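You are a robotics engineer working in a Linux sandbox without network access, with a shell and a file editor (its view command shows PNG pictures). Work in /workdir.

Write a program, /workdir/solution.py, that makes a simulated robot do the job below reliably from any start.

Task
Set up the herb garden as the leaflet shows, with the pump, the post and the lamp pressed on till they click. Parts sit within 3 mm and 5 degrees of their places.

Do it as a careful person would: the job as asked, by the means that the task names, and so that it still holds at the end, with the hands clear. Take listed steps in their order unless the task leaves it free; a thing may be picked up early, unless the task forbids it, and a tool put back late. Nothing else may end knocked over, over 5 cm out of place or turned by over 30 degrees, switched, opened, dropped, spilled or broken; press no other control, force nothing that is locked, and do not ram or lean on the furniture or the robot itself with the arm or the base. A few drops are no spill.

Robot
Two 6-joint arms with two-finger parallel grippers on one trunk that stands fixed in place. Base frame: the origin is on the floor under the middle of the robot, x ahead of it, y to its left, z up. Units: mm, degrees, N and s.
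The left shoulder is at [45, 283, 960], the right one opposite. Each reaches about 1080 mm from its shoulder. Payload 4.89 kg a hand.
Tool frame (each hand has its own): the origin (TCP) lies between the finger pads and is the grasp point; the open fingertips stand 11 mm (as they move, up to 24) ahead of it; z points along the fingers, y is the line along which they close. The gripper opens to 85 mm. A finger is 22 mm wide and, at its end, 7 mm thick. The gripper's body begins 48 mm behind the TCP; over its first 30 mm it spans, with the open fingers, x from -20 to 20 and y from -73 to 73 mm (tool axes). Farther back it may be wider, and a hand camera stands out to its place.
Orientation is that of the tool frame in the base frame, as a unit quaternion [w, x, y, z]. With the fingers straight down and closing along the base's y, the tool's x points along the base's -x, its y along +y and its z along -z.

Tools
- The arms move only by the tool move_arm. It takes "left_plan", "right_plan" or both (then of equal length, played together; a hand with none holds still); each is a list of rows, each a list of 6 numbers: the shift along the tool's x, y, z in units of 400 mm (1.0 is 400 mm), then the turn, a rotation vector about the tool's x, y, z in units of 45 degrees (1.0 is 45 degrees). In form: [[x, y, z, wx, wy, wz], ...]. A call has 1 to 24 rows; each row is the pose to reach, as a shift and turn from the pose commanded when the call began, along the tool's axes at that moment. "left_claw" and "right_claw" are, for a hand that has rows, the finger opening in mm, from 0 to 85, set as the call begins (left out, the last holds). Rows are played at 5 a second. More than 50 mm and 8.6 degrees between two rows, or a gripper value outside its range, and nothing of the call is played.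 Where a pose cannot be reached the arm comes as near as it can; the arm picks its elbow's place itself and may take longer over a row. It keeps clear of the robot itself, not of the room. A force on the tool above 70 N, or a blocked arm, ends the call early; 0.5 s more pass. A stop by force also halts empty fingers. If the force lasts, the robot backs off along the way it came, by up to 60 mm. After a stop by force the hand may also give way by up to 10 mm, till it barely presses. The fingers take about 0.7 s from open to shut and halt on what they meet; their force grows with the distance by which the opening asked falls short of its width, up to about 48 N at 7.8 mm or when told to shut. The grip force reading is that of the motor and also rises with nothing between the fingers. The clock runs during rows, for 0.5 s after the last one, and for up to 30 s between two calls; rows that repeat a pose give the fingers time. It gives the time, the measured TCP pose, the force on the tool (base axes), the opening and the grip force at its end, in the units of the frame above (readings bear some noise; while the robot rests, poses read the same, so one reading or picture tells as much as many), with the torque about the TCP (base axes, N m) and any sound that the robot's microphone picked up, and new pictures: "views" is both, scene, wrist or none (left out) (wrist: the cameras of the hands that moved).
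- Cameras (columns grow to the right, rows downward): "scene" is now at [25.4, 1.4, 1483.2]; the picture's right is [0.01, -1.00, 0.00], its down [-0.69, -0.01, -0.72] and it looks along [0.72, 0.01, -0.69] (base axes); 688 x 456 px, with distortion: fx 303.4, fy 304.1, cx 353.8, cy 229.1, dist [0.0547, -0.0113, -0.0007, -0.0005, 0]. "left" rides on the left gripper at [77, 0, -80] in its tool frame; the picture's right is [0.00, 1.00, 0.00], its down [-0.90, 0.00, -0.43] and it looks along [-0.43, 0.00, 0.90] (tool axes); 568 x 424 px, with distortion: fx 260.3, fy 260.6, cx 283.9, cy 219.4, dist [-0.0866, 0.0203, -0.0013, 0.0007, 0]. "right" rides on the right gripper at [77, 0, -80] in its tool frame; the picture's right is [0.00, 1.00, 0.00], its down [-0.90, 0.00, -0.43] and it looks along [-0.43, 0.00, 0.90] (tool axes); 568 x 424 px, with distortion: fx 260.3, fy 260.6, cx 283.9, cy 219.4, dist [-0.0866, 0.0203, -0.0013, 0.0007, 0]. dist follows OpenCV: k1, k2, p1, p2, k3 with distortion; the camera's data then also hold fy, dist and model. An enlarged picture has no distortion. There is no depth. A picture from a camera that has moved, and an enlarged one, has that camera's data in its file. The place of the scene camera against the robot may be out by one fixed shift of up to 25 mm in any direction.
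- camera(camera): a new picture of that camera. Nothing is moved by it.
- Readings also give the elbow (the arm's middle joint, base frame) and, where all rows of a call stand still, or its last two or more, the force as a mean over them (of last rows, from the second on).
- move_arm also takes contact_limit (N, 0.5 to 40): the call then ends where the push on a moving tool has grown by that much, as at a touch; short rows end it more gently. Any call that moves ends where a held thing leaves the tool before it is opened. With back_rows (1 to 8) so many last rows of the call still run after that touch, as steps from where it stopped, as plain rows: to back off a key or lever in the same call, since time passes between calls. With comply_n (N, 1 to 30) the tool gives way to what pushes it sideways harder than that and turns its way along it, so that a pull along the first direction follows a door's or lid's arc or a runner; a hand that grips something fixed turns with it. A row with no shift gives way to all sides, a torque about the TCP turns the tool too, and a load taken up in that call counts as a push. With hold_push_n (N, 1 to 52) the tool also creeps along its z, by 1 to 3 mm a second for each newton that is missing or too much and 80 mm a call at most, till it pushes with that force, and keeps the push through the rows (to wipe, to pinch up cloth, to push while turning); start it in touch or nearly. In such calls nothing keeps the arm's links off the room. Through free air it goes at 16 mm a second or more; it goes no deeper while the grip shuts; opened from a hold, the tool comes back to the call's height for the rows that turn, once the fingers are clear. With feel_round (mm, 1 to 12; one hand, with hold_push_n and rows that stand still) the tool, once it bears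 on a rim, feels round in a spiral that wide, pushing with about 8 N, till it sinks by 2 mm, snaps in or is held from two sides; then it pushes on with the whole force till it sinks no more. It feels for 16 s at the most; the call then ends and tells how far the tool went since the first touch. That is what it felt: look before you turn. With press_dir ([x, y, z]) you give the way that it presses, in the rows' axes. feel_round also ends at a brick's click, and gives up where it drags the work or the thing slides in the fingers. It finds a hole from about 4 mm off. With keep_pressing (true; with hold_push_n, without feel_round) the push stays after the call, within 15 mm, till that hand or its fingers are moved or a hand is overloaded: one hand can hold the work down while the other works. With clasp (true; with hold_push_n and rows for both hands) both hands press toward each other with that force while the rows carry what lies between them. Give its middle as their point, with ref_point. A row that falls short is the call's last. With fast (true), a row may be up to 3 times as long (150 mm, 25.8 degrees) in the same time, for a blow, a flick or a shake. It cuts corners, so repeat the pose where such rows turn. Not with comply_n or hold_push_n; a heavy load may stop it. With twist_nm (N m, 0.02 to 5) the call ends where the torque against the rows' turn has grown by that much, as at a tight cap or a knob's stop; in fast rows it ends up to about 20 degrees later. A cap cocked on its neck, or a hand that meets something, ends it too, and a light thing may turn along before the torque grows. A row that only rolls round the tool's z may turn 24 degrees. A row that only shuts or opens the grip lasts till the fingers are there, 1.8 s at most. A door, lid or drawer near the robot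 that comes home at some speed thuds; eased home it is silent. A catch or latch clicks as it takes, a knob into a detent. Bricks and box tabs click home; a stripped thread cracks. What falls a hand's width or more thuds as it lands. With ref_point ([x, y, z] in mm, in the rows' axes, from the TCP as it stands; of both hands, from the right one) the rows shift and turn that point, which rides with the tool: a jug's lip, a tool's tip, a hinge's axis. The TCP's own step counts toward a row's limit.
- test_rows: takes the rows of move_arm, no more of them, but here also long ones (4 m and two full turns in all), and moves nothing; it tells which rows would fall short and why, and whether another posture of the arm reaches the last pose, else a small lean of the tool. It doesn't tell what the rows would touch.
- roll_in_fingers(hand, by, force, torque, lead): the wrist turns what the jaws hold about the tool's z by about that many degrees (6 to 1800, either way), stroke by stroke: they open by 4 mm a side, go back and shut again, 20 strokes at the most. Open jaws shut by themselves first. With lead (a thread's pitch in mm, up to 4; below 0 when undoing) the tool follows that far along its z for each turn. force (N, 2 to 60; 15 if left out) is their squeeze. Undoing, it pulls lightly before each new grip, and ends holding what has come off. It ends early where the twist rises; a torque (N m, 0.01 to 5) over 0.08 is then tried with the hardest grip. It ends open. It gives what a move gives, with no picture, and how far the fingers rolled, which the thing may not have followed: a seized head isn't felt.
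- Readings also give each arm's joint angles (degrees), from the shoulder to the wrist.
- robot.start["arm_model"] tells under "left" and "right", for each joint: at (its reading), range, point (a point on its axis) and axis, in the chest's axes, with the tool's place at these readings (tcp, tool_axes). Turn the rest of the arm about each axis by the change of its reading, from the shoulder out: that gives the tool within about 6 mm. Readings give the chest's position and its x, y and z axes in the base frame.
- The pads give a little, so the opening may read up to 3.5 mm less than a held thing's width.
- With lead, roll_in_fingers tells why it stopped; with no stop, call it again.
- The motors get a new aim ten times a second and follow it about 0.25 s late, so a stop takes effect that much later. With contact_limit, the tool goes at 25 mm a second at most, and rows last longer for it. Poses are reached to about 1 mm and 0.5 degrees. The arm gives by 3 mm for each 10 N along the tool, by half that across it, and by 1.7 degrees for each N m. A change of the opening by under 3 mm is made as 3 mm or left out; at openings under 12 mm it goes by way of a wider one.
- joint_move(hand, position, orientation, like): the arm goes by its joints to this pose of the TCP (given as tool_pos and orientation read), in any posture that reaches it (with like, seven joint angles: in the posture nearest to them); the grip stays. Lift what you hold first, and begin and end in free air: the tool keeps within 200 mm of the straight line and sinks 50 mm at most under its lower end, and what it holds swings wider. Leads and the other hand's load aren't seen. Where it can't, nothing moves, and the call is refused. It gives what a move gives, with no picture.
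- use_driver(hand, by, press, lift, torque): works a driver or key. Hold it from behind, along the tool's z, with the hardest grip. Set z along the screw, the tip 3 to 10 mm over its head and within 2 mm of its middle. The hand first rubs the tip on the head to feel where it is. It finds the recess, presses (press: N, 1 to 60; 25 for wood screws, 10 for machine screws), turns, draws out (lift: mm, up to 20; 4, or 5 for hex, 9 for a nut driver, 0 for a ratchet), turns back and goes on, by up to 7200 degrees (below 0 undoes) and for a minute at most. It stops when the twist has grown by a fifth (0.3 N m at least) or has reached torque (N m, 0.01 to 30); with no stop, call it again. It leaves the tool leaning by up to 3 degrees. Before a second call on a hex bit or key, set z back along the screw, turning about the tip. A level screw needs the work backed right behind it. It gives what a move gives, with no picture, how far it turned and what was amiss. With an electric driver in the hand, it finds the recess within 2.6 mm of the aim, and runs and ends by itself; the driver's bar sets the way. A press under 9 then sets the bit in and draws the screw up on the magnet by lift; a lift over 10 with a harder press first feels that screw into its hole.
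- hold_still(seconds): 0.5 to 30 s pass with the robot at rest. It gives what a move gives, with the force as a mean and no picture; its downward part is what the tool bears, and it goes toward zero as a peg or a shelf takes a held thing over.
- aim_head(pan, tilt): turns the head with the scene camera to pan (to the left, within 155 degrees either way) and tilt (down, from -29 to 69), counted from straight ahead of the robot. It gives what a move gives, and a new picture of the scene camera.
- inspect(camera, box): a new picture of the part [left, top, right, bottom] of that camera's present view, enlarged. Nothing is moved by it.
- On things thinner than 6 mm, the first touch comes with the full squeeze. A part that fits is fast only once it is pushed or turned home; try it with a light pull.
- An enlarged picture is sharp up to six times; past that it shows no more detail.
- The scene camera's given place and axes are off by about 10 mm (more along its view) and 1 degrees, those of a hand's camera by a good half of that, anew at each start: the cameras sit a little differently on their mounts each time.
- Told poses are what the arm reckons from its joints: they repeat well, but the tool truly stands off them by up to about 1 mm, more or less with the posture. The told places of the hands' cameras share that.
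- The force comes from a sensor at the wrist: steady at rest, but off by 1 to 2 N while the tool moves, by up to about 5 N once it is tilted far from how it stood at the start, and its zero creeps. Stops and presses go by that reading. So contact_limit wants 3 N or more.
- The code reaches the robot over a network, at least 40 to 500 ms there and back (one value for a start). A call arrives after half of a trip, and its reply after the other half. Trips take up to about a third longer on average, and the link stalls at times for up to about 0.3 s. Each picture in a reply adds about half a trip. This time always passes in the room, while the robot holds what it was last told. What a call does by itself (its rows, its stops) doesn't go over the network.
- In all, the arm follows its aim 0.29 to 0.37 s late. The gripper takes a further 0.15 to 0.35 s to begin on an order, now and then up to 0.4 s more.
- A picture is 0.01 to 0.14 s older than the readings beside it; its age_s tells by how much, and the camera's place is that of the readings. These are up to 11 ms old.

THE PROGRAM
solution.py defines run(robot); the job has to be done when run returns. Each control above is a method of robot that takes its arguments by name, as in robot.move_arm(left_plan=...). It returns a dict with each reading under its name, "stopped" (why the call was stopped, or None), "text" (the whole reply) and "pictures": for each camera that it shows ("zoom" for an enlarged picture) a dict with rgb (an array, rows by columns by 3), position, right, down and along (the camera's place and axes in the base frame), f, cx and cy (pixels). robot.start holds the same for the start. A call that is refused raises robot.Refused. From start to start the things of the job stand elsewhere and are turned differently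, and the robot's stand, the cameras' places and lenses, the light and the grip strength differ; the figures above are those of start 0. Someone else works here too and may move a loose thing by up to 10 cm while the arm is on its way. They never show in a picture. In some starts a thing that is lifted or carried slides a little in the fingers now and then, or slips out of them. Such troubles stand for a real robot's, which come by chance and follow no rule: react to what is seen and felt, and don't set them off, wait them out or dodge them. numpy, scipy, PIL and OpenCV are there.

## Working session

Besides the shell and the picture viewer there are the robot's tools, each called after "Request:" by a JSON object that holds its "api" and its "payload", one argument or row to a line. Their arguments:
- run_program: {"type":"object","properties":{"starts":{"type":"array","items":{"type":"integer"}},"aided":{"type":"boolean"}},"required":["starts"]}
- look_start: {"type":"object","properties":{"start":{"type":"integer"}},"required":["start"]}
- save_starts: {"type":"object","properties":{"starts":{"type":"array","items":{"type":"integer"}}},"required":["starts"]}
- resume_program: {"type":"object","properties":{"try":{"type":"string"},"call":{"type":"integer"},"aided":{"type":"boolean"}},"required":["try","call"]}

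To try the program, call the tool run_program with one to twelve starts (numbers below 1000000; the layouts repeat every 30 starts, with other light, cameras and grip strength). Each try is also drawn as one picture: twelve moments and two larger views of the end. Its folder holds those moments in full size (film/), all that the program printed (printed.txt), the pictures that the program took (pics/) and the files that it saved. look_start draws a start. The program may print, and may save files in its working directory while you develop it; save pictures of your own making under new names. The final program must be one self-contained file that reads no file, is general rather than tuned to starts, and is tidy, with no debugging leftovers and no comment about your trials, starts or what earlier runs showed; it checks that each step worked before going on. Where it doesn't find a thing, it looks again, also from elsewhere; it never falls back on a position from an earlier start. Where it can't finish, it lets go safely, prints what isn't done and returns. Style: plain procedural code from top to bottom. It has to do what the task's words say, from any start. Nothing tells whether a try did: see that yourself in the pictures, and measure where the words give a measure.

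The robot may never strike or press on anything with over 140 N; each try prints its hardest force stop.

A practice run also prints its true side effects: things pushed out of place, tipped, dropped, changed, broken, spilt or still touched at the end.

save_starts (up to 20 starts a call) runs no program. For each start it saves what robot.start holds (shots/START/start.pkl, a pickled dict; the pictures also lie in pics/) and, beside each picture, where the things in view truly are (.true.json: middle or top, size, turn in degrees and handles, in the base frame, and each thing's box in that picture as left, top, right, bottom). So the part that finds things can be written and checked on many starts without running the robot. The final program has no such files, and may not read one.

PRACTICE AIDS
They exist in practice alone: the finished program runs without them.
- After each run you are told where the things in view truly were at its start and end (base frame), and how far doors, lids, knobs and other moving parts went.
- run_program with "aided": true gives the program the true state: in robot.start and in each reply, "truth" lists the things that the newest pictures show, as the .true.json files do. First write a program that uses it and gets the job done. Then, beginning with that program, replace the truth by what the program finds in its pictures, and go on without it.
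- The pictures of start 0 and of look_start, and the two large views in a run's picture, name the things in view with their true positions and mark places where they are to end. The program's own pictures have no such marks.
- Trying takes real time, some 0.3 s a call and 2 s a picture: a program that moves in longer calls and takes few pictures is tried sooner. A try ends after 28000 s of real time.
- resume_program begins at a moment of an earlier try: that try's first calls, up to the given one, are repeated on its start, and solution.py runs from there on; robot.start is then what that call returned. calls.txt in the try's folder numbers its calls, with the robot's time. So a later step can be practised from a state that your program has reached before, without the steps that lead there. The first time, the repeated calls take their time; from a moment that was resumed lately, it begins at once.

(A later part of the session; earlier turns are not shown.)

```bash
cd /workdir && cat src/f_hold.py; cat dev/c3.py; cat dev/lib.py; cat dev/ed.py
```

```text
# ---------------------------------------------------------------- choosing holds

SQUEEZE = {'green': 4, 'yellow': 4, 'plug': 5.5, 'dome': 2.2, 'cap': 6}     # all else is held with full force
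SLANTS = (0, 12, -12, 24, -24, 36, -36)
# Heights on a round part: of the fingertips in a hold from the top (and their rise with its slant), of holds from the side.
TIPS = {'green': (47.5, 4), 'yellow': (47.5, 4), 'plug': (48, 4), 'dome': (8, 6), 'cap': (16, 7), 'pump': (49, 4)}
WAISTS = {'green': (20, 52), 'yellow': (20, 52), 'plug': (22, 50), 'dome': (11, 18), 'cap': (0, 26), 'pump': (17, 56)}
# How far over its place a thing is lined up, and how far over it the hand arrives and takes a first look.
HOVER = {'green': 58, 'yellow': 58, 'plug': 63, 'dome': 20, 'cap': 20, 'pump': 22, 'deck': 22, 'post': 48, 'lamp': 28, 'tank': 12}
ARRIVAL = dict({kind: height + 20 for kind, height in HOVER.items()}, pump=90, post=63)


def round_pinches(kind, way):
    """Ways to pinch a round part: height on its axis, depth of the fingertips, width, slant, and roll of the jaws."""
    def width_at(*heights):
        return 2 * np.interp(heights, *np.transpose(PROFILE[kind])[::-1]).max()

    if way == 'top':
        tips, rise = TIPS[kind]
        return [(tips + rise * np.tan(np.radians(abs(s))), 0, width_at(tips + 5), s, 0) for s in SLANTS]
    if way == 'foot':
        return [(11 if kind == 'cap' else 14, 0, width_at(10), 180 + s, 0) for s in SLANTS]
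    radius, height = size_of(kind)
    rows = [(height / 2, min(radius - 4, 9), height, 90, roll) for roll in (90, -90)]
    for waist in WAISTS[kind]:
        for slant in range(42, 127, 12):
            lean = np.radians(abs(90 - slant))
            width = width_at(*np.linspace(waist - 11 - 20 * (slant > 90), waist + 10 + 20 * (slant < 70), 20))
            depth = min((width / 2 - 3 - 11 * np.sin(lean)) / np.cos(lean), 9)
            rows += [(waist, depth, width, sign * slant, 0) for sign in (1, -1)]
    return rows


@lru_cache(None)
def holds(kind, way='top'):
    """All holds on a thing from its top, side or foot: tool poses in its frame, widths, and how awkward they are."""
    if kind in PROFILE:
        rows = [((0, 0, height), depth, width, yaw, slant, roll)
                for height, depth, width, slant, roll in round_pinches(kind, way) for yaw in range(0, 360, 15)]
    elif way == 'side' and kind == 'post':
        rows = [((0, 0, 110), depth - abs(s) / 6, width, yaw + flip, side + s, 0)
                for depth, width, yaw in ((7, 12, 0), (3.5, 20, 90)) for flip in (0, 180) for s in SLANTS for side in (90, -90)]
    else:
        pinches = {'tank': [((0, 77.5, -15), 12, 31, 0)],
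                   'deck': [((0, -26, 10), 6, 12, 90), ((0, -26, 10), 6, 38, 0)],
                   'post': [((0, 0, 188), 12, 12, 0), ((0, 0, 188), 12, 20, 90)],
                   'lamp': [((0, y, -8), 9, 32, 90) for y in (76, 52)]}[kind]
        rows = [(point, depth - abs(s) / 8, width, yaw + flip, s, 0) for point, depth, width, yaw in pinches
                for flip in (0, 180) for s in SLANTS if kind != 'post' or s > -20]     # the post's foot has to stay in view
    tools = np.array([pose(point) @ pointing_down(yaw, slant) @ shift(0, 0, depth - fingertip(width)) @ turn('z', roll)
                      for point, depth, width, yaw, slant, roll in rows])
    widths, slants = (np.array([row[k] for row in rows], float) for k in (2, 4))
    awkward = np.abs((slants + 45) % 90 - 45)
    if kind in PROFILE and way == 'side':       # it should allow passing the part on, or else standing it on the table
        balls = gripper_balls(widths[-1])
        stands = (tools[:, 2, :3] @ balls[:, :3].T + tools[:, 2, 3:] - balls[:, 3] - 5 * (balls[:, 3] > 10)).min(1) > 2
        passes = np.repeat([passable(kind, *hold) for hold in zip(tools[::24], widths[::24])], 24)
        awkward = np.select([passes, stands & (np.abs(slants) < 75)], [.7 * awkward + 15 * (tools[:, 2, 0] > 0), 35], 80)
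    if kind == 'lamp':
        awkward += 14 * (tools[:, 1, 0] < 0) + np.array([6 * (row[0][1] < 70) for row in rows])
    return tools, widths, awkward


def hands_apart(kind, giving, width):
    """For each hold from the top, the gap between that hand and one that holds the thing already."""
    tools, widths, _ = holds(kind)
    mine, theirs = np.vstack([gripper_balls(width), gripper_balls(width + 14)]), gripper_balls(widths[0] + 14)
    return np.array([(norm(apply(hold, theirs[:, :3])[:, None] - apply(giving, mine[:, :3]), axis=2) - theirs[:, 3:] - mine[:, 3]).min()
                     for hold in tools])


def passable(kind, giving, width):
    """Whether a hold leaves the top of a thing free for the other hand."""
    if kind not in PROFILE:
        return kind == 'post'
    low = apply(giving, (0, 0, fingertip(width) - 6))[2] < size_of(kind)[1] / 2 - 3
    return low and hands_apart(kind, giving, width)[holds(kind)[2] < 20].max() > 5


def symmetries(kind):
    """The turns of a thing about its own axis that make no difference."""
    return np.array([turn('z', yaw) for yaw in range(0, 360, 15 if kind in PROFILE else 180 if kind == 'post' else 360)])


def raised(poses, height):
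    lifted = np.array(poses)
    lifted[..., 2, 3] += height
    return lifted


def backed(poses, distance):
    """Tool poses drawn back from a hold: as nearly upward as the jaws allow."""
    jaws = poses[..., :3, 1]
    result = np.array(poses)
    result[..., :3, 3] += distance * unit(UP - jaws * jaws[..., 2:])
    return result


def room_at(hand, poses, width, spread, solids, floor=0):
    """Clearance, up to 8 mm, of a hand on its way down to each pose; -50 where it cannot get there."""
    room = np.where(reachable(hand, poses, 4) & reachable(hand, backed(poses, 65), 0), 8., -50)
    for distance, grip in [(0, width), (0, width + spread)] + [(d, width + spread) for d in (6, 20, 40, 65)]:
        live = room > -12
        if live.any():
            gap = clearance(hand, backed(poses[live], max(distance, floor)), gripper_balls(grip), solids)
            room[live] = np.minimum(room[live], gap + (6 + 4 * np.minimum(gap, 0)) * (distance + floor == 0))
    return room


def view_of(target, poses, solids):
    """How clear, up to 15 mm, the camera's line of sight to a target is from each tool pose."""
    eyes = (poses @ DRAWN_MOUNT)[:, :3, 3]
    return gaps(target + unit(eyes - target)[:, None] * np.arange(30, 150, 8)[:, None], solids).min(1).clip(0, 15)


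def least_strain(hand, kind, places, tools, awkward):
    """For each place of a thing, the awkwardness of the easiest of some holds that reaches it."""
    options = (symmetries(kind)[:, None] @ tools).reshape(-1, 4, 4)
    poses = (raised(places, ARRIVAL[kind] + 5)[:, None] @ options).reshape(-1, 4, 4)
    possible = reachable(hand, poses, 8, 165).reshape(len(places), -1)
    return np.where(possible, np.resize(awkward, len(options)), 99).min(1)


def placeable(hand, kind, place, tools, widths):
    """For each hold, the clearance with which the hand can best put the thing in its place."""
    if kind in PROFILE and len(tools) > 24:
        return np.repeat(placeable(hand, kind, place, tools[::24], widths[::24]), 24)
    return np.array([placings(hand, kind, place, hold, width)[1].max() for hold, width in zip(tools, widths)])


def placings(hand, kind, place, hold, width):
    """The tool poses that put a held thing in its place, and the clearance of each."""
    poses = place @ symmetries(kind) @ hold
    room = room_at(hand, poses, width, 8, obstacles(known(kind, fitted=False)), 12)
    return poses, np.where(reachable(hand, raised(poses, ARRIVAL[kind]), 3), room, -50)


def way_up(T):
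    return 'top' if T[2, 2] > .8 else 'foot' if T[2, 2] < -.8 else 'side'


def hold_options(hand, thing, place=None):
    """Holds on a thing where it lies, with their widths, finger spreads and merits."""
    kind, T, way = thing['kind'], thing['pose'], way_up(thing['pose'])
    tools, widths, awkward = holds(kind, way)
    poses = T @ tools
    lean = angle_between(poses[:, :3, 2], -UP)
    merit = -.003 * np.abs(wrist_spin(hand, poses))
    if kind in PROFILE and way == 'side':
        merit -= .1 * awkward + .03 * lean + .06 * np.abs(angle_between(poses[:, :3, 1], UP) - 90) + 100 * (lean > 57)
    else:
        merit -= .1 * np.maximum(awkward, lean) + 100 * (lean > 42) + 1.5 * (tools[:, 2, 0] > 0) * (way == 'side')
    if place is not None and way == 'top':      # a round part can be set down and taken anew
        merit += np.clip(placeable(hand, kind, place, tools, widths) - 5, -4 if kind in PROFILE else -99, 0) * 2
    for missed in NOW.get('missed', ()):
        merit -= 5 * (np.abs(poses - missed)[:, :3] / (.3, .3, .3, 12) < 1).all((1, 2))
    solids, rooms = obstacles([thing]), np.full((2, len(tools)), -50.)
    merit += .1 * (view_of(middle_of(kind, T), backed(poses, 55), solids) - 15) * (kind in PROFILE)
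    for width in set(widths):
        rows = (widths == width) & (merit > -60)
        for k, spread in enumerate((16, 8)):
            rooms[k, rows] = room_at(hand, poses[rows], width, spread, solids) - 2 * k if rows.any() else 0
    rooms += 1.5 * np.minimum(rooms - 3, 0)
    return tools, widths, np.array([16, 8])[rooms.argmax(0)], merit + rooms.max(0)


def fitness(kind, room, slant):
    """How well a hold serves for putting a thing in its place, by the room it leaves there and its slant; 0 at best."""
    return 2 * np.minimum(room - 5, 0) - .5 * np.maximum(slant - (12 if kind == 'pump' else 24), 0)


def well_held(hand, place):
    """Whether the hold on a round part is about as good for fitting it as any."""
    load = HELD[hand]
    kind = load['kind']
    tools, widths, slants = holds(kind)
    room = placings(hand, kind, place, inv(load['pose']), load['width'])[1].max()
    best = fitness(kind, placeable('right', kind, place, tools, widths), slants).max()
    return fitness(kind, room, angle_between(load['pose'][:3, 2], -UP)) > best - 4


def free_spots(hand, kind):
    """Bare patches of the table, and for parts wider than its holes of the rack, with their merits."""
    front = where('corner')[0, 3]
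    spots = grid(np.arange(45, 400, 10) + front, range(-520, 521, 10), [TABLE + 20])
    space = gaps(spots, obstacles()[1:])
    if kind in ('dome', 'pump'):
        inside = (TOPS['rack'][:2] - np.abs(apply(inv(where('rack')), spots)[:, :2])).min(1)
        spots[inside > 0, 2] += LEVEL['rack'] - TABLE
        space = np.where(inside > 0, np.minimum(gaps(spots, obstacles(known('rack'))[1:]), 1.5 * inside), space)
    spare = np.min([arm_model(side, spots + 120 * UP, np.tile(-UP, (len(spots), 1)))[1] for side in (hand, 'right')], 0)
    merit = .15 * np.minimum(space, 70) + .05 * np.minimum(spots[:, 0] - front, 130) + .1 * np.minimum(spare - 20, 0)
    merit -= .01 * norm(spots - tool(hand)[:3, 3], axis=1) + 100 * (space < size_of(kind)[0] + 14)
    for _ in range(14):
        best = merit.argmax()
        yield spots[best] - 20 * UP, merit[best]
        merit[norm(spots - spots[best], axis=1) < 50] = -200


def resting_place(hand):
    """The tool pose that rests a held round part where it can best be taken anew: on its foot, if the hold allows."""
    load = HELD[hand]
    kind, width, solids, best = load['kind'], load['width'], obstacles(), (-np.inf,)
    for spot, merit in free_spots(hand, kind):
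        for group, penalty in zip(attitudes_of(kind, spot[2]), (0, 6, 6)):
            poses = (shift(*spot[:2], 0) @ np.array(group)[:, None] @ symmetries(kind) @ inv(load['pose'])).reshape(-1, 4, 4)
            lean = angle_between(poses[:, :3, 2], -UP)
            poses = poses[lean < lean.min() + .1]
            spins = wrist_spin(hand, np.vstack([poses, [tool(hand)]]))
            totals = merit - penalty - .03 * lean.min() - .004 * np.abs(spins[:-1] - spins[-1]) - 200 * (lean.min() > 76)
            totals += 3 * (room_at(hand, poses, width, 10, solids) - 7).clip(max=0) - 50 * ~reachable(hand, raised(poses, 100), 10, 160)
            for k in np.argsort(-totals)[:1 if len(group) == 1 else 8]:
                if totals[k] > best[0]:
                    anew = hold_options('right', {'kind': kind, 'pose': poses[k] @ load['pose']})[3].max()
                    best = max(best, (totals[k] + 2 * min(anew - 7, 0), poses[k]), key=lambda option: option[0])
    return best[1]
exec(open('/workdir/dev/lib.py').read())
import re
def survey_pics(run,L):
    ii=[i for i in range(40) if L[i][0]=="inspect" and len(L[i][2]["mem"][2])<8]; P=[shot(run,L,i) for i in ii]
    return [p for p in P if p['hand']=='right'],[p for p in P if p['hand']=='left']
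def later(run,L,h):
    # independent check: close views of the garden in the rest of the run, refitted in pairs from look()
    out=[]; ii=[i for i in range(26,min(len(L),130)) if L[i][0]=='inspect' and L[i][1]['camera']==h]
    return ii
for WEIGHT in (.3,):
  for run in sys.argv[1:]:
    run='/workdir/runs/'+run; L=log(run); R,Lf=survey_pics(run,L); restore(L,min(i for i in range(60) if len(L[i][2]["mem"][2])>8))
    s=run[-7:]
    for h,P,kinds in (('right',R,('rack','tank')),('left',Lf,('deck','card','tank'))):
        th=[known(k)[0] for k in kinds]; M0=MOUNT[h].copy()
        before=[best_fit(P,t['kind'],[t['pose']],LEVELLED)[1] for t in th]
        adjust_camera(P,th); after=[support(P,t['pose'],outline_of(t['kind'])) for t in th]
        s+=' | %s %s->%s d%s z%s'%(h[0],np.round(before,2),np.round(after,2),vec(M0@inv(MOUNT[h])).round(1),np.round([t['pose'][2,3]-LEVEL[t['kind']] for t in th],1))
    print(re.sub(r' +',' ',s).replace('0.','.'),flush=True)
import sys,glob,pickle,os,time; sys.path.insert(0,'/workdir/dev')
from PIL import Image
from mont import mont
for f in sorted(glob.glob('/workdir/src/*.py')): exec(compile(open(f).read(),f,'exec'))
np.set_printoptions(precision=2,suppress=True,linewidth=170)
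def log(run):
    out=[]
    with open(run+'/log.pkl','rb') as f:
        while True:
            try: out.append(pickle.load(f))
            except EOFError: return [out[0]]*out[0][2].get('first',0)+out
def pic(run,L,i):
    n,kw,d=L[i]; p=dict(d['pictures']['zoom']); p['rgb']=np.array(Image.open(run+'/'+p['file']))
    NOW.update(d['state']); q=prepared(kw['camera'],p); q['told']=pose(p['position'],np.c_[p['right'],p['down'],p['along']])@inv(DRAWN_MOUNT); q['call']=i; q['state']=d['state']; return q
def pics(run):
    L=log(run); return [pic(run,L,i) for i,(n,kw,d) in enumerate(L) if n=='inspect' and kw['camera']!='scene']
def truths(run):
    seen={}
    for n,kw,d in log(run):
        for t in d.get('truth') or []: seen[(t['name'],tuple(t['centre']))]=t
    return list(seen.values())
def u8(p): return np.clip(p['rgb'],0,255).astype('u1')
def dots(im,p,P,col=(255,0,255),k=1):
    for u,v in (project(p,P)+.5)*k-.5:
        if abs(u)<1e4 and abs(v)<1e4: cv2.circle(im,(int(u*8),int(v*8)),5,col,-1,cv2.LINE_AA,3)
    return im
RUNS={s:'/workdir/runs/%03d_start%d'%(14 if s==0 else 15 if s<=10 else 16 if s<=20 else 17,s) for s in range(30)}
TR=pickle.load(open('/workdir/dev/truth.pkl','rb'))
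def tr(s,name): return [t for t in TR[s] if name in t['name']]
def vec(D): return np.r_[D[:3,3],Rotation.from_matrix(D[:3,:3]).as_rotvec(degrees=True)]
def mv(h): return vec(inv(DRAWN_MOUNT)@MOUNT[h])
def plane(p,T,w,h,res=2,g=20):
    u,v=np.meshgrid(np.arange(-w*res,w*res+1)/res,-np.arange(-h*res,h*res+1)/res)
    im=np.nan_to_num(sample(p['rgb'],project(p,apply(T,np.stack([u,v,0*u],-1))))).astype('u1'); o=im.copy()
    if not g: return im
    for a in range(-(w//g)*g,w+1,g):
        cv2.line(o,(int((a+w)*res),0),(int((a+w)*res),9999),(255,0,255) if a==0 else (0,255,255),1); cv2.putText(im,str(a),(int((a+w)*res)+1,10),0,.33,(255,0,0))
    for a in range(-(h//g)*g,h+1,g):
        cv2.line(o,(0,int((h-a)*res)),(9999,int((h-a)*res)),(255,0,255) if a==0 else (0,255,255),1); cv2.putText(im,str(a),(0,int((h-a)*res)-1),0,.33,(255,0,0))
    return (.7*im+.3*o).astype('u1')
def tri(obs):
    M=0;b=0
    for p,uv in obs:
        C=camera(p); d=unit(C[:3,:3]@np.r_[(np.array(uv)-p['centre'])/p['f'],1]); N=np.eye(3)-np.outer(d,d); M=M+N; b=b+N@C[:3,3]
    return np.linalg.solve(M,b)
def onz(p,uv,z):
    C=camera(p); d=C[:3,:3]@np.r_[(np.array(uv)-p['centre'])/p['f'],1]; return C[:3,3]+d*(z-C[2,3])/d[2]
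def calib(s,P): match_fingers(P[0]); match_fingers(P[9])
def u8(p): return np.clip(np.nan_to_num(p['rgb'],nan=128),0,255).astype('u1')
def survey(s):
    P=pics(RUNS[s]); calib(s,P)
    return [p if i in(0,9) else blanked(p,finger_bodies(p['tool'],85)) for i,p in enumerate(P)]

def overlay(p,kind,T,span=110,size=220,extra=()):
    c=project(p,middle_of(kind,T)); k=size/(span*p['f']/norm(camera(p)[:3,3]-T[:3,3]))
    M=np.array([[k,0,size/2-k*c[0]],[0,k,size/2-k*c[1]]]); im=cv2.warpAffine(u8(p),M,(size,size),flags=cv2.INTER_CUBIC)
    for kind,T,col in [(kind,T,(255,0,255))]+list(extra):
        rows=outline_of(kind)(apply(inv(T),camera(p)[:3,3]))
        for u,v in project(p,apply(T,rows[:,:3]))@M[:,:2].T+M[:,2]:
            if abs(u)<1e4 and abs(v)<1e4: cv2.circle(im,(int(u*8),int(v*8)),5,col,-1,cv2.LINE_AA,3)
    return im

def restore(L,i):
    d=L[i][2]; m,w,t,h=d['mem']; MOUNT.update(m); WOOD.update(w); THINGS[:]=t; HELD.clear(); HELD.update(h); NOW.update(d['state'])
def shot(run,L,i):
    restore(L,i); p=pic(run,L,i); h=p['hand']; return blanked(p,finger_bodies(tool(h),opening(h)))
def setup(s):
    W,Pa=pickle.load(open('/workdir/dev/w%d.pkl'%s,'rb')); THINGS[:]=[{'kind':k,'pose':T,'fitted':k=='tank'} for k,T in W.items()]+Pa
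    for h in SIDE: NOW[h+'_tool_pos']=[490,340*SIDE[h],1090]; NOW[h+'_orientation']=[0,0,1,0]; NOW[h+'_opening']=85
def sheet(run,calls,cols=3,scale=.75,out='/workdir/v/a.png'):
    fs=[f for c in calls for f in sorted(glob.glob('%s/p%03d_*.png'%(run,c)))]
    save([cv2.putText(np.array(Image.open(f).convert('RGB')),os.path.basename(f)[1:4],(5,25),0,.8,(255,0,0),2) for f in fs],cols,scale,out)
def save(ims,cols=3,scale=1,out='/workdir/v/a.png'):
    if os.path.exists(out): os.remove(out)
    h=max(i.shape[0] for i in ims); w=max(i.shape[1] for i in ims); M=np.zeros((-(-len(ims)//cols)*h,cols*w,3),'u1')
    for k,i in enumerate(ims): M[k//cols*h:k//cols*h+i.shape[0],k%cols*w:k%cols*w+i.shape[1]]=i
    Image.fromarray(cv2.resize(M,None,fx=scale,fy=scale,interpolation=cv2.INTER_AREA)).save(out)
def drawn(run,L,i,after=True):
    restore(L,i); p=pic(run,L,i); im=u8(p); im=(255*(im/255.)**.7).astype('u1'); h=p['hand']; restore(L,min(i+after,len(L)-1))
    items=[(t['kind'],t['pose'],(255,0,255)) for t in THINGS if t['kind'] not in('corner','leaflet','card','rack')]
    if h in HELD: items.append((HELD[h]['kind'],p['tool']@HELD[h]['pose'],(0,255,0)))
    for kind,T,col in items:
        rows=outline_of(kind)(apply(inv(T),camera(p)[:3,3])); P=apply(T,rows[:,:3]); dots(im,p,P[apply(inv(camera(p)),P)[:,2]>10],col)
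    return cv2.putText(im,str(i),(5,25),0,.8,(255,0,0),2)
def sub(f,a,b):
    import glob
    f=glob.glob('/workdir/src/'+f+'*')[0] if '/' not in f else f
    s=open(f).read(); assert s.count(a)==1,(f,s.count(a),a); open(f,'w').write(s.replace(a,b))
def redo(f,name,text):
    import glob,re
    f=glob.glob('/workdir/src/'+f+'*')[0]; s=open(f).read()
    m=re.search(r'^def %s\(.*?(?=\n\n\n|\n*\Z)'%name,s,re.S|re.M); assert m,name
    open(f,'w').write(s[:m.start()]+text.strip('\n')+s[m.end():])
```

```bash
cd /workdir && cat src/a_base.py src/b_camera.py src/c_fit.py
```

```text
"""Set up the herb garden in the leaflet's order: pump, deck, baskets, plugs, domes, cap, post, lamp.

Lengths are in mm and angles in degrees. A pose is a 4 x 4 matrix in the base frame.
"""
from functools import lru_cache

import cv2
import numpy as np
from numpy.linalg import inv, norm
from scipy import ndimage
from scipy.spatial.transform import Rotation

SIDE = {'left': 1, 'right': -1}
OTHER = {'left': 'right', 'right': 'left'}
UP = np.array([0., 0., 1.])
TABLE = 730.

NOW = {}        # the robot and its latest readings
MOUNT = {}      # hand -> pose of its camera in its tool frame
WOOD = {}       # hand -> the table's colour in its camera
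THINGS = []     # what stands on the table: kind, pose, and whether it is fitted to the garden
HELD = {}       # hand -> what it holds: kind, pose in the tool frame, and the least opening while it is there


# ---------------------------------------------------------------- geometry

def pose(point, axes=np.eye(3)):
    T = np.eye(4)
    T[:3, :3], T[:3, 3] = axes, point
    return T


def shift(x, y, z):
    return pose((x, y, z))


def turn(axis, angle):
    return pose(0, Rotation.from_euler(axis, angle, degrees=True).as_matrix())


def flat(point, yaw):
    return pose(point) @ turn('z', yaw)


def apply(T, points):
    return np.asarray(points, float) @ T[:3, :3].T + T[:3, 3]


def unit(v):
    return v / (norm(v, axis=-1, keepdims=True) + 1e-12)


def angle_between(a, b):
    return np.degrees(np.arccos(np.clip((unit(a) * unit(b)).sum(-1), -1, 1)))


def yaw_of(T):
    return np.degrees(np.arctan2(T[1, 0], T[0, 0]))


def difference(A, B):
    """Distance and angle between two poses."""
    return norm(A[:3, 3] - B[:3, 3]), np.degrees(Rotation.from_matrix(A[:3, :3].T @ B[:3, :3]).magnitude())


def grid(*axes):
    return np.stack(np.meshgrid(*axes, indexing='ij'), -1).reshape(-1, len(axes)).astype(float)


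def pointing_down(yaw, lean=0):
    """Tool orientation with the fingers down; with yaw 0 a positive lean points them ahead."""
    return turn('z', yaw) @ turn('y', 180 - lean)


def solid(T, centre, half, radius=0):
    """An obstacle: a box in the frame T, grown by radius in x and y."""
    return inv(T @ pose(centre)), np.array(half, float), radius


def gaps(points, solids):
    """Distance from each point to the nearest solid."""
    best = np.full(points.shape[:-1], 500.)
    for T, half, radius in solids:
        x, y, z = np.moveaxis(np.abs(apply(T, points)) - half, -1, 0)
        side = np.hypot(np.maximum(x, 0), np.maximum(y, 0)) + np.minimum(np.maximum(x, y), 0) - radius
        best = np.minimum(best, np.hypot(np.maximum(side, 0), np.maximum(z, 0)) + np.minimum(np.maximum(side, z), 0))
    return best


CLUTTER = solid(np.eye(4), (0, 0, TABLE), (3000, 3000, 85))     # the layer in which loose parts may stand


# ---------------------------------------------------------------- arm and gripper model

def fingertip(opening):
    """How far the fingertips stand ahead of the TCP."""
    return np.sqrt(57.5 ** 2 - (opening / 2 - 5.5) ** 2) - 33


def gripper_balls(opening):
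    tip, y = fingertip(opening), opening / 2
    finger = [(x, y + dy, tip - 2, 2) for x in (-8.5, -3, 3, 8.5) for dy in (2, 5)]
    finger += [(x, y + 3.5, tip - dz, 3.5) for x in (-7.5, 7.5) for dz in (9, 17, 27)]
    finger += [(x, y + 9.5, tip - dz, 4) for x in (-4, 4) for dz in (16, 25, 34)]
    finger += [(x, y + 14, tip - 50, 13) for x in (-5, 5)] + [(0, y / 2 + 38, tip - 70, 19), (0, 40, -72, 25)]
    balls = np.array(finger)
    body = [(0, 0, -72, 28), (0, 0, -105, 44), (0, 0, -145, 46), (80, 0, -92, 34), (55, 0, -115, 25), (-48, 0, -92, 28)]
    return np.vstack([balls, balls * [1, -1, 1, 1], body])


def arm_model(hand, points, fingers):
    """For TCP points and finger directions: wrist axis, how far the arm could stretch yet, and link centres."""
    side = SIDE[hand]
    base = np.array([60., 420. * side, 960.])
    wrist = points - 242 * fingers
    d = wrist - base
    swing = np.arctan2(d[:, 1], d[:, 0]) + side * np.arcsin(np.minimum(134 / norm(d[:, :2], axis=1), 1))
    ahead = np.c_[np.cos(swing), np.sin(swing), 0 * swing]
    across = np.cross(UP, ahead)
    axis = unit(np.cross(fingers, across))
    cuff = wrist - 100 * axis + side * 134 * across
    length = norm(cuff - base, axis=1)
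    rise = np.arctan2(cuff[:, 2] - base[2], ((cuff - base) * ahead).sum(1))
    rise += np.arccos(np.clip((425 ** 2 + length ** 2 - 392 ** 2) / (850 * length), -1, 1))
    elbow = base + 425 * (np.cos(rise)[:, None] * ahead + np.sin(rise)[:, None] * UP)
    links = [wrist + 50 * fingers, wrist, wrist - 50 * axis, wrist - 100 * axis, cuff - side * 67 * across]
    links += [cuff + k * (elbow - cuff) for k in (0, .15, .3, .5, .75, 1)]
    spare = np.minimum(805 - length, length - 250)
    spare = np.minimum(spare, 500 * (.88 - np.abs((fingers * across).sum(1))))
    return axis, spare, np.stack(links, 1)


def wrist_spin(hand, poses):
    axis = arm_model(hand, poses[:, :3, 3], poses[:, :3, 2])[0]
    return np.degrees(np.arctan2(-(axis * poses[:, :3, 1]).sum(1), -(axis * poses[:, :3, 0]).sum(1)))


def spun(hand, points, fingers, spins):
    """Tool poses from TCP points, finger directions and angles of the last joint."""
    back = -arm_model(hand, points, fingers)[0]
    angle = np.radians(spins)[:, None]
    x = np.cos(angle) * back - np.sin(angle) * np.cross(fingers, back)
    poses = np.tile(np.eye(4), (len(points), 1, 1))
    poses[:, :3] = np.stack([x, np.cross(fingers, x), fingers, points], 2)
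    return poses


def reachable(hand, poses, reserve=0, spin_limit=168):
    spare = arm_model(hand, poses[:, :3, 3], poses[:, :3, 2])[1]
    return (spare >= reserve) & (np.abs(wrist_spin(hand, poses)) <= spin_limit)


def clearance(hand, poses, balls, solids):
    """Least distance of the balls (tool frame) and of the arm from the solids, for each tool pose."""
    points = np.einsum('nij,kj->nki', poses[:, :3, :3], balls[:, :3]) + poses[:, None, :3, 3]
    links = arm_model(hand, poses[:, :3, 3], poses[:, :3, 2])[2]
    radii = np.r_[balls[:, 3], np.full(links.shape[1], 60)]
    return (gaps(np.concatenate([points, links], 1), solids) - radii).min(1)


# ---------------------------------------------------------------- motion

def act(control, **arguments):
    reply = getattr(NOW['robot'], control)(**arguments)
    NOW.update(reply)
    if reply.get('heard'):
        NOW['sounds'].append(str(reply['heard']))
    return reply


def tool(hand):
    w, x, y, z = NOW[hand + '_orientation']
    return pose(NOW[hand + '_tool_pos'], Rotation.from_quat([x, y, z, w]).as_matrix())


def opening(hand):
    return float(np.clip(NOW[hand + '_opening'], 0, 85))


def check_grip(hand, stopped=None):
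    if hand in HELD and (opening(hand) < HELD[hand]['least'] or 'left the tool' in str(stopped)):
        NOW['lost at'] = tool(hand)[:3, 3]
        raise RuntimeError('the %s has slipped out of the %s hand' % (HELD.pop(hand)['kind'], hand))


def rows_of(steps):
    return np.c_[steps[:, :3, 3] / 400, Rotation.from_matrix(steps[:, :3, :3]).as_rotvec(degrees=True) / 45].tolist()


def play(hand, poses, grip=None, **options):
    """Move through closely spaced poses. Returns why it stopped early, or None."""
    if grip is not None:
        options[hand + '_claw'] = float(np.clip(grip, 0, 85))
    for k in range(0, len(poses), 24):
        rows = rows_of(inv(tool(hand)) @ np.array(poses[k:k + 24]))
        stopped = act('move_arm', **{hand + '_plan': rows}, **options)['stopped']
        check_grip(hand, stopped)
        if stopped:
            return stopped
    return None


def slide(hand, goal, step=25, **options):
    """Move in a straight line."""
    start = tool(hand)
    distance, angle = difference(start, goal)
    count = int(max(distance / step, angle / 6)) + 1
    spin = Rotation.from_matrix(start[:3, :3].T @ goal[:3, :3]).as_rotvec()
    poses = [pose(start[:3, 3] + k * (goal - start)[:3, 3], start[:3, :3] @ Rotation.from_rotvec(k * spin).as_matrix())
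             for k in np.arange(1, count + 1) / count]
    return play(hand, poses + [goal], **options)


def set_grip(hand, width):
    return act('move_arm', **{hand + '_plan': [[0] * 6] * 3, hand + '_claw': float(np.clip(width, 0, 85))})


def path_through(hand, stops):
    """Rows between stops (point, finger direction, wrist spin), so that the wrist never passes its end."""
    poses = []
    for first, second in zip(stops, stops[1:]):
        if np.abs(first - second).max() < 1e-6:
            continue
        fine = first + np.linspace(0, 1, 41)[:, None] * (second - first)
        T = spun(hand, fine[:, :3], unit(fine[:, 3:6]), fine[:, 6])
        turns = np.degrees(Rotation.from_matrix(np.swapaxes(T[:-1, :3, :3], 1, 2) @ T[1:, :3, :3]).magnitude())
        effort = np.r_[0, np.cumsum(np.maximum(norm(np.diff(fine[:, :3], axis=0), axis=1) / 38, turns / 7.5))]
        share = np.interp(np.linspace(0, effort[-1], int(effort[-1]) + 2)[1:], effort, np.linspace(0, 1, 41))
        rows = first + np.r_[share, 1][:, None] * (second - first)
        poses.extend(spun(hand, rows[:, :3], unit(rows[:, 3:6]), rows[:, 6]))
    return np.array(poses)


def withdrawn(hand, stop, height, pull):
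    """A stop raised to height and drawn toward the shoulder, by pull or as far as reach demands."""
    inward = unit(np.array([60, 420 * SIDE[hand], stop[2]]) - stop[:3])
    points = stop[:3] + max(height - stop[2], 0) * UP + np.arange(pull, 500, 10)[:, None] * inward
    spare = arm_model(hand, points, np.tile(stop[3:6], (len(points), 1)))[1]
    return np.r_[points[np.argmax(spare >= 0)], stop[3:]]


def detours(hand, first, last):
    """Lists of stops between two stops, the low and short ones first."""
    yield [first, last]
    level = max(first[2], last[2])
    sideways = np.r_[unit(np.cross(UP, last[:3] - first[:3])), 0, 0, 0, 0]
    ways = [(0, 0), (0, 90), (0, -90), (120, 0), (250, 0)]
    for rise, pull, swerve in sorted([(rise, *way) for rise in (0, 30, 60, 90, 130, 180, 240, 320) for way in ways],
                                     key=lambda way: way[0] + .8 * way[1] + .6 * abs(way[2])):
        up, down = (withdrawn(hand, stop, level + rise, pull) for stop in (first, last))
        yield [first, up] + [up + k * (down - up) + swerve * sideways for k in (.25, .75) if swerve] + [down, last]
    for steps in np.random.default_rng(0).uniform((-120, -120, 20), (120, 120, 220), (150, 2, 3)):
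        yield [first] + [stop + np.r_[step, 0, 0, 0, 0] for stop, step in zip((first, last), steps)] + [last]


def route(hand, goal, width):
    """A clear path to goal; with a load it keeps over the table."""
    ends = np.array([tool(hand), goal])
    first, last = np.c_[ends[:, :3, 3], ends[:, :3, 2], wrist_spin(hand, ends)]
    balls = np.vstack([gripper_balls(width), gripper_balls(opening(hand)), load_balls(hand)])
    hazards = [(solids, clearance(hand, ends, balls, solids)) for solids in (surroundings(hand), [CLUTTER])]
    best, best_path = -np.inf, None
    for stops in detours(hand, first, last):
        path = path_through(hand, stops)
        away = path[:, None, :3, 3] - ends[:, :3, 3]
        growth = .2 * np.abs(away[..., 2]) + .4 * norm(away[..., :2], axis=2)
        margin = min((clearance(hand, path, balls, solids) - (room + growth).min(1).clip(max=25)).min() for solids, room in hazards)
        margin -= 100 * (~reachable(hand, path, -6, 175)).any()
        margin -= 4 * (hand in HELD and path[:, 0, 3].min() < min(*ends[:, 0, 3], where('corner')[0, 3] + 110) - 5)
        if margin > best:
            best, best_path = margin, path
        if best > -2:
            break
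    if best < -23:
        raise RuntimeError('the %s hand finds no clear way' % hand)
    return best_path


def travel(hand, goal, grip=None):
    """Go to a pose through free air."""
    for _ in range(3):
        distance, angle = difference(tool(hand), goal)
        if distance < 12 and angle < 3:
            if distance > 1.5 or angle > .6 or grip is not None:
                slide(hand, goal, grip=grip)
            return
        if play(hand, route(hand, goal, opening(hand) if grip is None else grip), grip):
            raise RuntimeError('the %s hand was stopped on its way' % hand)
        grip = None
    raise RuntimeError('the %s hand does not get to where it should be' % hand)


def rest_of(hand):
    return shift(490, 340 * SIDE[hand], 1090) @ pointing_down(0)


def park(hand):
    travel(hand, rest_of(hand))


# ---------------------------------------------------------------- cameras and edge fitting

DRAWN_MOUNT = shift(77, 0, -80) @ turn('y', -25.5) @ turn('z', 90)
FREE, FIXED = 50, .001
LEVELLED = (FREE, FREE, 1, .1, .1, FREE)


def camera(picture):
    return picture['tool'] @ MOUNT[picture['hand']]


def project(picture, points):
    d = apply(inv(camera(picture)), points)
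    return (d[..., :2] / np.maximum(d[..., 2:], 1) * picture['f'] + picture['centre']).astype('f4')


def sample(image, pixels):
    """Image values at any array of pixel positions; NaN outside the image."""
    rows = pixels.reshape(-1, 2)
    padded = np.resize(rows, (len(rows) // 1024 + 1, 1024, 2)).astype('f4')
    values = cv2.remap(image, padded, None, cv2.INTER_LINEAR, borderValue=(np.nan,) * 4)
    return values.reshape((-1,) + image.shape[2:])[:len(rows)].reshape(pixels.shape[:-1] + image.shape[2:])


def pixels_of(rgb):
    """The parts of a picture that depend on its pixels."""
    return {'rgb': rgb, 'soft': cv2.GaussianBlur(np.sqrt(rgb + 4), (0, 0), .8), 'maps': {}}


def prepared(hand, shot):
    return dict(pixels_of(shot['rgb'].astype('f4')), hand=hand, tool=tool(hand), f=shot['f'], centre=np.array([shot['cx'], shot['cy']]))


def coarser(picture, target, pixels):
    """The picture reduced so that a millimetre at the target spans no more than some pixels."""
    k = min(pixels * norm(camera(picture)[:3, 3] - target) / picture['f'], 1)
    rgb = cv2.resize(picture['rgb'], None, fx=k, fy=k, interpolation=cv2.INTER_AREA)
    return dict(picture, **pixels_of(rgb), f=picture['f'] * k, centre=(picture['centre'] + .5) * k - .5)


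def blanked(picture, bodies):
    """The picture without the pixels that some convex bodies (arrays of points) cover."""
    cover = np.zeros(picture['rgb'].shape[:2], 'u1')
    for points in bodies:
        points = points[apply(inv(camera(picture)), points)[:, 2] > 10]
        if len(points) > 2:
            cv2.fillConvexPoly(cover, cv2.convexHull(project(picture, points).astype('i4')), 1)
    blank = np.where(cv2.dilate(cover, np.ones((5, 5))) > 0, np.nan, 1).astype('f4')[..., None]
    return dict(picture, rgb=picture['rgb'] * blank, soft=picture['soft'] * blank, maps={})


def finger_bodies(T, width):
    tip, y = fingertip(width), width / 2
    corners = np.array([(11, y, tip - 3), (7, y, tip - 1), (11, y + 7, tip - 3), (11, y, tip - 38), (8, y + 14, tip - 21),
                        (14, y + 20, tip - 45), (18, y + 24, tip - 60), (14, y, tip - 60)])
    return [apply(T, np.vstack([corners * (1, side, 1), corners * (-1, side, 1)])) for side in (1, -1)]


def without(picture, things):
    return blanked(picture, [body for thing in things for body in bodies_of(thing['kind'], thing['pose'])])


def unhidden(picture, thing):
    """The picture without whatever stands between the camera and a round part."""
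    points = bodies_of(thing['kind'], thing['pose'])[0][::4]
    rays = points[:, None] + unit(camera(picture)[:3, 3] - points)[:, None] * np.arange(2, 220, 2.5)[:, None]
    hiding = [body for other in THINGS if other is not thing and other['kind'] != 'corner'
              for box, body in zip(solids_of(other['kind'], other['pose']), bodies_of(other['kind'], other['pose']))
              if body[:, 2].max() > middle_of(thing['kind'], thing['pose'])[2] and gaps(rays, [box]).min() < 0]
    return blanked(picture, hiding)


def without_load(picture):
    load = HELD.get(picture['hand'])
    return blanked(picture, bodies_of(load['kind'], picture['tool'] @ load['pose'])) if load else picture


def snap(hand, target, span, fingers=False):
    """An enlarged picture from a hand's camera that covers span mm around the target."""
    lens = NOW['robot'].start['pictures'][hand]
    size = np.array(lens['rgb'].shape[1::-1], float)
    d = apply(inv(tool(hand) @ MOUNT[hand]), target)
    half = size / 2 * np.clip(span / d[2] * lens['f'] / size[0], 1 / 6, 1)
    middle = np.clip(d[:2] / d[2] * lens['f'] + [lens['cx'], lens['cy']], half, size - half)
    box = [int(round(v)) for v in np.r_[middle - half, middle + half]]
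    picture = prepared(hand, act('inspect', camera=hand, box=box)['pictures']['zoom'])
    return picture if fingers else blanked(picture, finger_bodies(tool(hand), opening(hand)))


def aimed(target, distance, orientation):
    """The tool pose from which the camera sees the target clear of the fingers."""
    seen = apply(DRAWN_MOUNT @ turn('x', 12), (0, 0, distance))
    return pose(target) @ orientation @ pose(-seen)


def look(hand, target, distance, span, count, earlier=()):
    """Pictures of a target from reachable, unobstructed viewpoints that differ from each other and earlier ones."""
    leans = [np.eye(4)] + [turn('z', a) @ turn('y', b) @ turn('z', -a) for a in range(0, 360, 45) for b in (14, 28, 42)]
    poses = np.array([aimed(target, distance * k, lean @ pointing_down(yaw))
                      for k in (1, 1.3) for lean in leans for yaw in range(0, 360, 30)])
    poses = poses[reachable(hand, poses, 5, 150)]
    solids = surroundings(hand)
    poses = poses[clearance(hand, poses, np.vstack([gripper_balls(85), load_balls(hand)]), solids + [CLUTTER]) > 15]
    if not len(poses):
        raise RuntimeError('the %s camera cannot get a view' % hand)
    eyes = (poses @ DRAWN_MOUNT)[:, :3, 3]
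    sight = gaps(target + unit(eyes - target)[:, None] * np.arange(60, 200, 15)[:, None], solids).min(1)
    merit = np.minimum(sight, 25) - .05 * norm(eyes - target, axis=1) - np.maximum(angle_between(eyes - target, UP) - 28, 0)
    pictures = []
    for _ in range(count):
        novelty = np.full(len(poses), 55.)
        for other in list(earlier) + pictures:
            apart = angle_between(eyes - target, camera(other)[:3, 3] - target)
            novelty = np.minimum(novelty, apart + .2 * angle_between(poses[:, :3, 0], other['tool'][:3, 0]))
        spins = wrist_spin(hand, np.vstack([poses, [tool(hand)]]))
        effort = .03 * np.abs(spins[:-1] - spins[-1]) + .01 * norm(poses[:, :3, 3] - tool(hand)[:3, 3], axis=1)
        travel(hand, poses[np.argmax(merit + novelty - effort)], None if hand in HELD else 85)
        pictures.append(without_load(snap(hand, target, span)))
    return pictures


# ---------------------------------------------------------------- outlines: rows of (point, tangent) in a thing's frame

def line(start, end, step=5):
    start, end = np.array(start, float), np.array(end, float)
    count = max(2, int(norm(end - start) / step))
    return np.c_[start + (np.arange(count)[:, None] + .5) / count * (end - start), np.tile(unit(end - start), (count, 1))]


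def ring(centre, radius, count=20):
    angle = (np.arange(count) + .5) * 2 * np.pi / count
    outward = np.c_[np.cos(angle), np.sin(angle), 0 * angle]
    return np.c_[centre + radius * outward, np.cross(UP, outward)]


def frame(centre, a, b, radius=0, step=5):
    """A level rectangle with half sides a and b and rounded corners."""
    rows = [line((radius - a, s * b, 0), (a - radius, s * b, 0), step) for s in (1, -1)]
    rows += [line((s * a, radius - b, 0), (s * a, b - radius, 0), step) for s in (1, -1)]
    if radius:
        corners = ring(0, radius, 16)
        corners[:, :2] += np.sign(corners[:, :2]) * [a - radius, b - radius]
        rows.append(corners)
    return np.vstack(rows) + np.r_[centre, 0, 0, 0]


FINGER = np.vstack([line(a, b, 1.5) for a, b in [
    ((-10.4, 42.8, -25.7), (-10.4, 42.8, -1.7)), ((7.6, 42.35, 9.3), (-2.4, 42.35, 9.3)), ((11.6, 44, 6.8), (11.6, 48, 6.8)),
    ((11.6, 49.2, 4.3), (11.6, 49.2, -1.7)), ((7.6, 56.15, -13.7), (7.6, 56.15, -24.7)),
    ((-10.4, 43.3, -27.2), (-10.4, 44.7, -27.2))]])
FINGERS = np.vstack([FINGER, FINGER * [1, -1, 1, 1, -1, 1]])


def nearest_edges(picture, T, rows, reach):
    """For each outline row: its normal in the picture, the pixels along it to a clear edge, and that edge's weight."""
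    pixels = project(picture, apply(T, rows[:, :3]))
    along = unit(project(picture, apply(T, rows[:, :3] + rows[:, 3:] / 2)) - pixels)
    facing = norm(np.cross(rows[:, 3:], unit(apply(inv(T), camera(picture)[:3, 3]) - rows[:, :3])), axis=1)
    normals = along[:, ::-1] * [1, -1]
    steps = np.arange(-np.ceil(reach) - 1, np.ceil(reach) + 1.1, .5)
    spots = pixels[:, None] + steps[:, None] * normals[:, None]
    profile = sum(sample(picture['soft'], spots + k * along[:, None]) for k in (-1.5, 0, 1.5)) / 3
    slope = norm(profile[:, 2:] - profile[:, :-2], axis=2)
    seen = facing * np.isfinite(slope[:, slope.shape[1] // 2])
    slope = np.nan_to_num(slope, nan=99)
    before, middle, after = slope[:, :-2], slope[:, 1:-1], slope[:, 2:]
    merit = np.sqrt(middle) * (middle > before) * (middle >= after) * (middle < 99) * np.exp(-.5 * (steps[2:-2] / reach) ** 2)
    best = np.arange(len(rows)), merit.argmax(1)
    offsets = steps[2:-2][best[1]] + .25 * (before - after)[best] / np.minimum((before - 2 * middle + after)[best], -1e-6)
    return normals, offsets, seen * (merit[best] > 0) * np.clip((middle[best] - .08) / .3, 0, 1), seen


def edge_equations(picture, T, rows, reach):
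    """Weighted linear equations for a small shift and turn of a thing in its own frame."""
    normals, offsets, weights, _ = nearest_edges(picture, T, rows, reach)
    relative = inv(camera(picture)) @ T
    d = apply(relative, rows[:, :3])
    pull = picture['f'] / d[:, 2:] * np.c_[normals, -(normals * d[:, :2]).sum(1) / d[:, 2]] @ relative[:3, :3]
    return np.c_[pull, np.radians(np.cross(rows[:, :3], pull))], offsets, weights


def robust_step(matrix, offsets, weights, slack, so_far, reach):
    """Solve edge equations, with less and less regard for the edges that do not agree."""
    prior, step = 1 / np.square(slack), 0 * so_far
    for scale in reach * np.array([1, .6, .4, .3, .3]):
        weighted = matrix.T * weights / (1 + ((offsets - matrix @ step) / scale) ** 2) / 4
        step = np.linalg.solve(weighted @ matrix + np.diag(prior), weighted @ offsets - prior * so_far)
    return step


def motion(step):
    return pose(step[:3], Rotation.from_rotvec(step[3:], degrees=True).as_matrix())


def refine(pictures, T, outline, slack, reaches=(6, 4, 3, 2, 1.5)):
    """Fit a pose to the edges in the pictures; slack is how far it may move along and about its own axes."""
    total = np.zeros(6)
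    for reach in reaches:
        parts = [edge_equations(p, T, outline(apply(inv(T), camera(p)[:3, 3])), reach) for p in pictures]
        step = robust_step(*(np.concatenate(column) for column in zip(*parts)), slack, total, reach)
        total += step
        T = T @ motion(step)
    return T


def support(pictures, T, outline):
    """The share of an outline that lies on clear edges."""
    hits, total = 0, 1e-9
    for p in pictures:
        _, offsets, weights, seen = nearest_edges(p, T, outline(apply(inv(T), camera(p)[:3, 3])), 1.5)
        hits, total = hits + (weights * np.exp(-.5 * offsets ** 2)).sum(), total + seen.sum()
    return hits / max(total, 20)


def match_fingers(picture):
    """Find where the camera sits on its mount from the look of the open fingers."""
    hand = picture['hand']
    MOUNT[hand] = DRAWN_MOUNT
    view = apply(inv(DRAWN_MOUNT), FINGERS[:, :3])
    inner = apply(inv(DRAWN_MOUNT), np.where(FINGERS[:, 1:2] > 0, 1, -1) * [0, 47, 0] + [2, 0, -10])
    inward = np.cross(view, FINGERS[:, 3:] @ DRAWN_MOUNT[:3, :3])
    inward = unit(inward * (inward * (inner - view)).sum(1, keepdims=True))
    moves = grid(np.arange(-18, 18.1), np.arange(-18, 18.1), np.arange(-18, 18.1, 3))
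    light = np.minimum(picture['soft'].mean(2), 9)
    outside, inside = (sample(light, project(picture, apply(camera(picture), view + k * inward - moves[:, None])))
                       for k in (-1.2, 1.2))
    MOUNT[hand] = DRAWN_MOUNT @ pose(moves[np.argmax(np.nan_to_num(outside - inside).mean(1))])
    seen = refine([picture], picture['tool'], lambda eye: FINGERS, [FREE] * 3 + [2] * 3, (6, 4, 3, 2, 2))
    MOUNT[hand] = inv(seen) @ camera(picture)
    return support([picture], picture['tool'], lambda eye: FINGERS)
```

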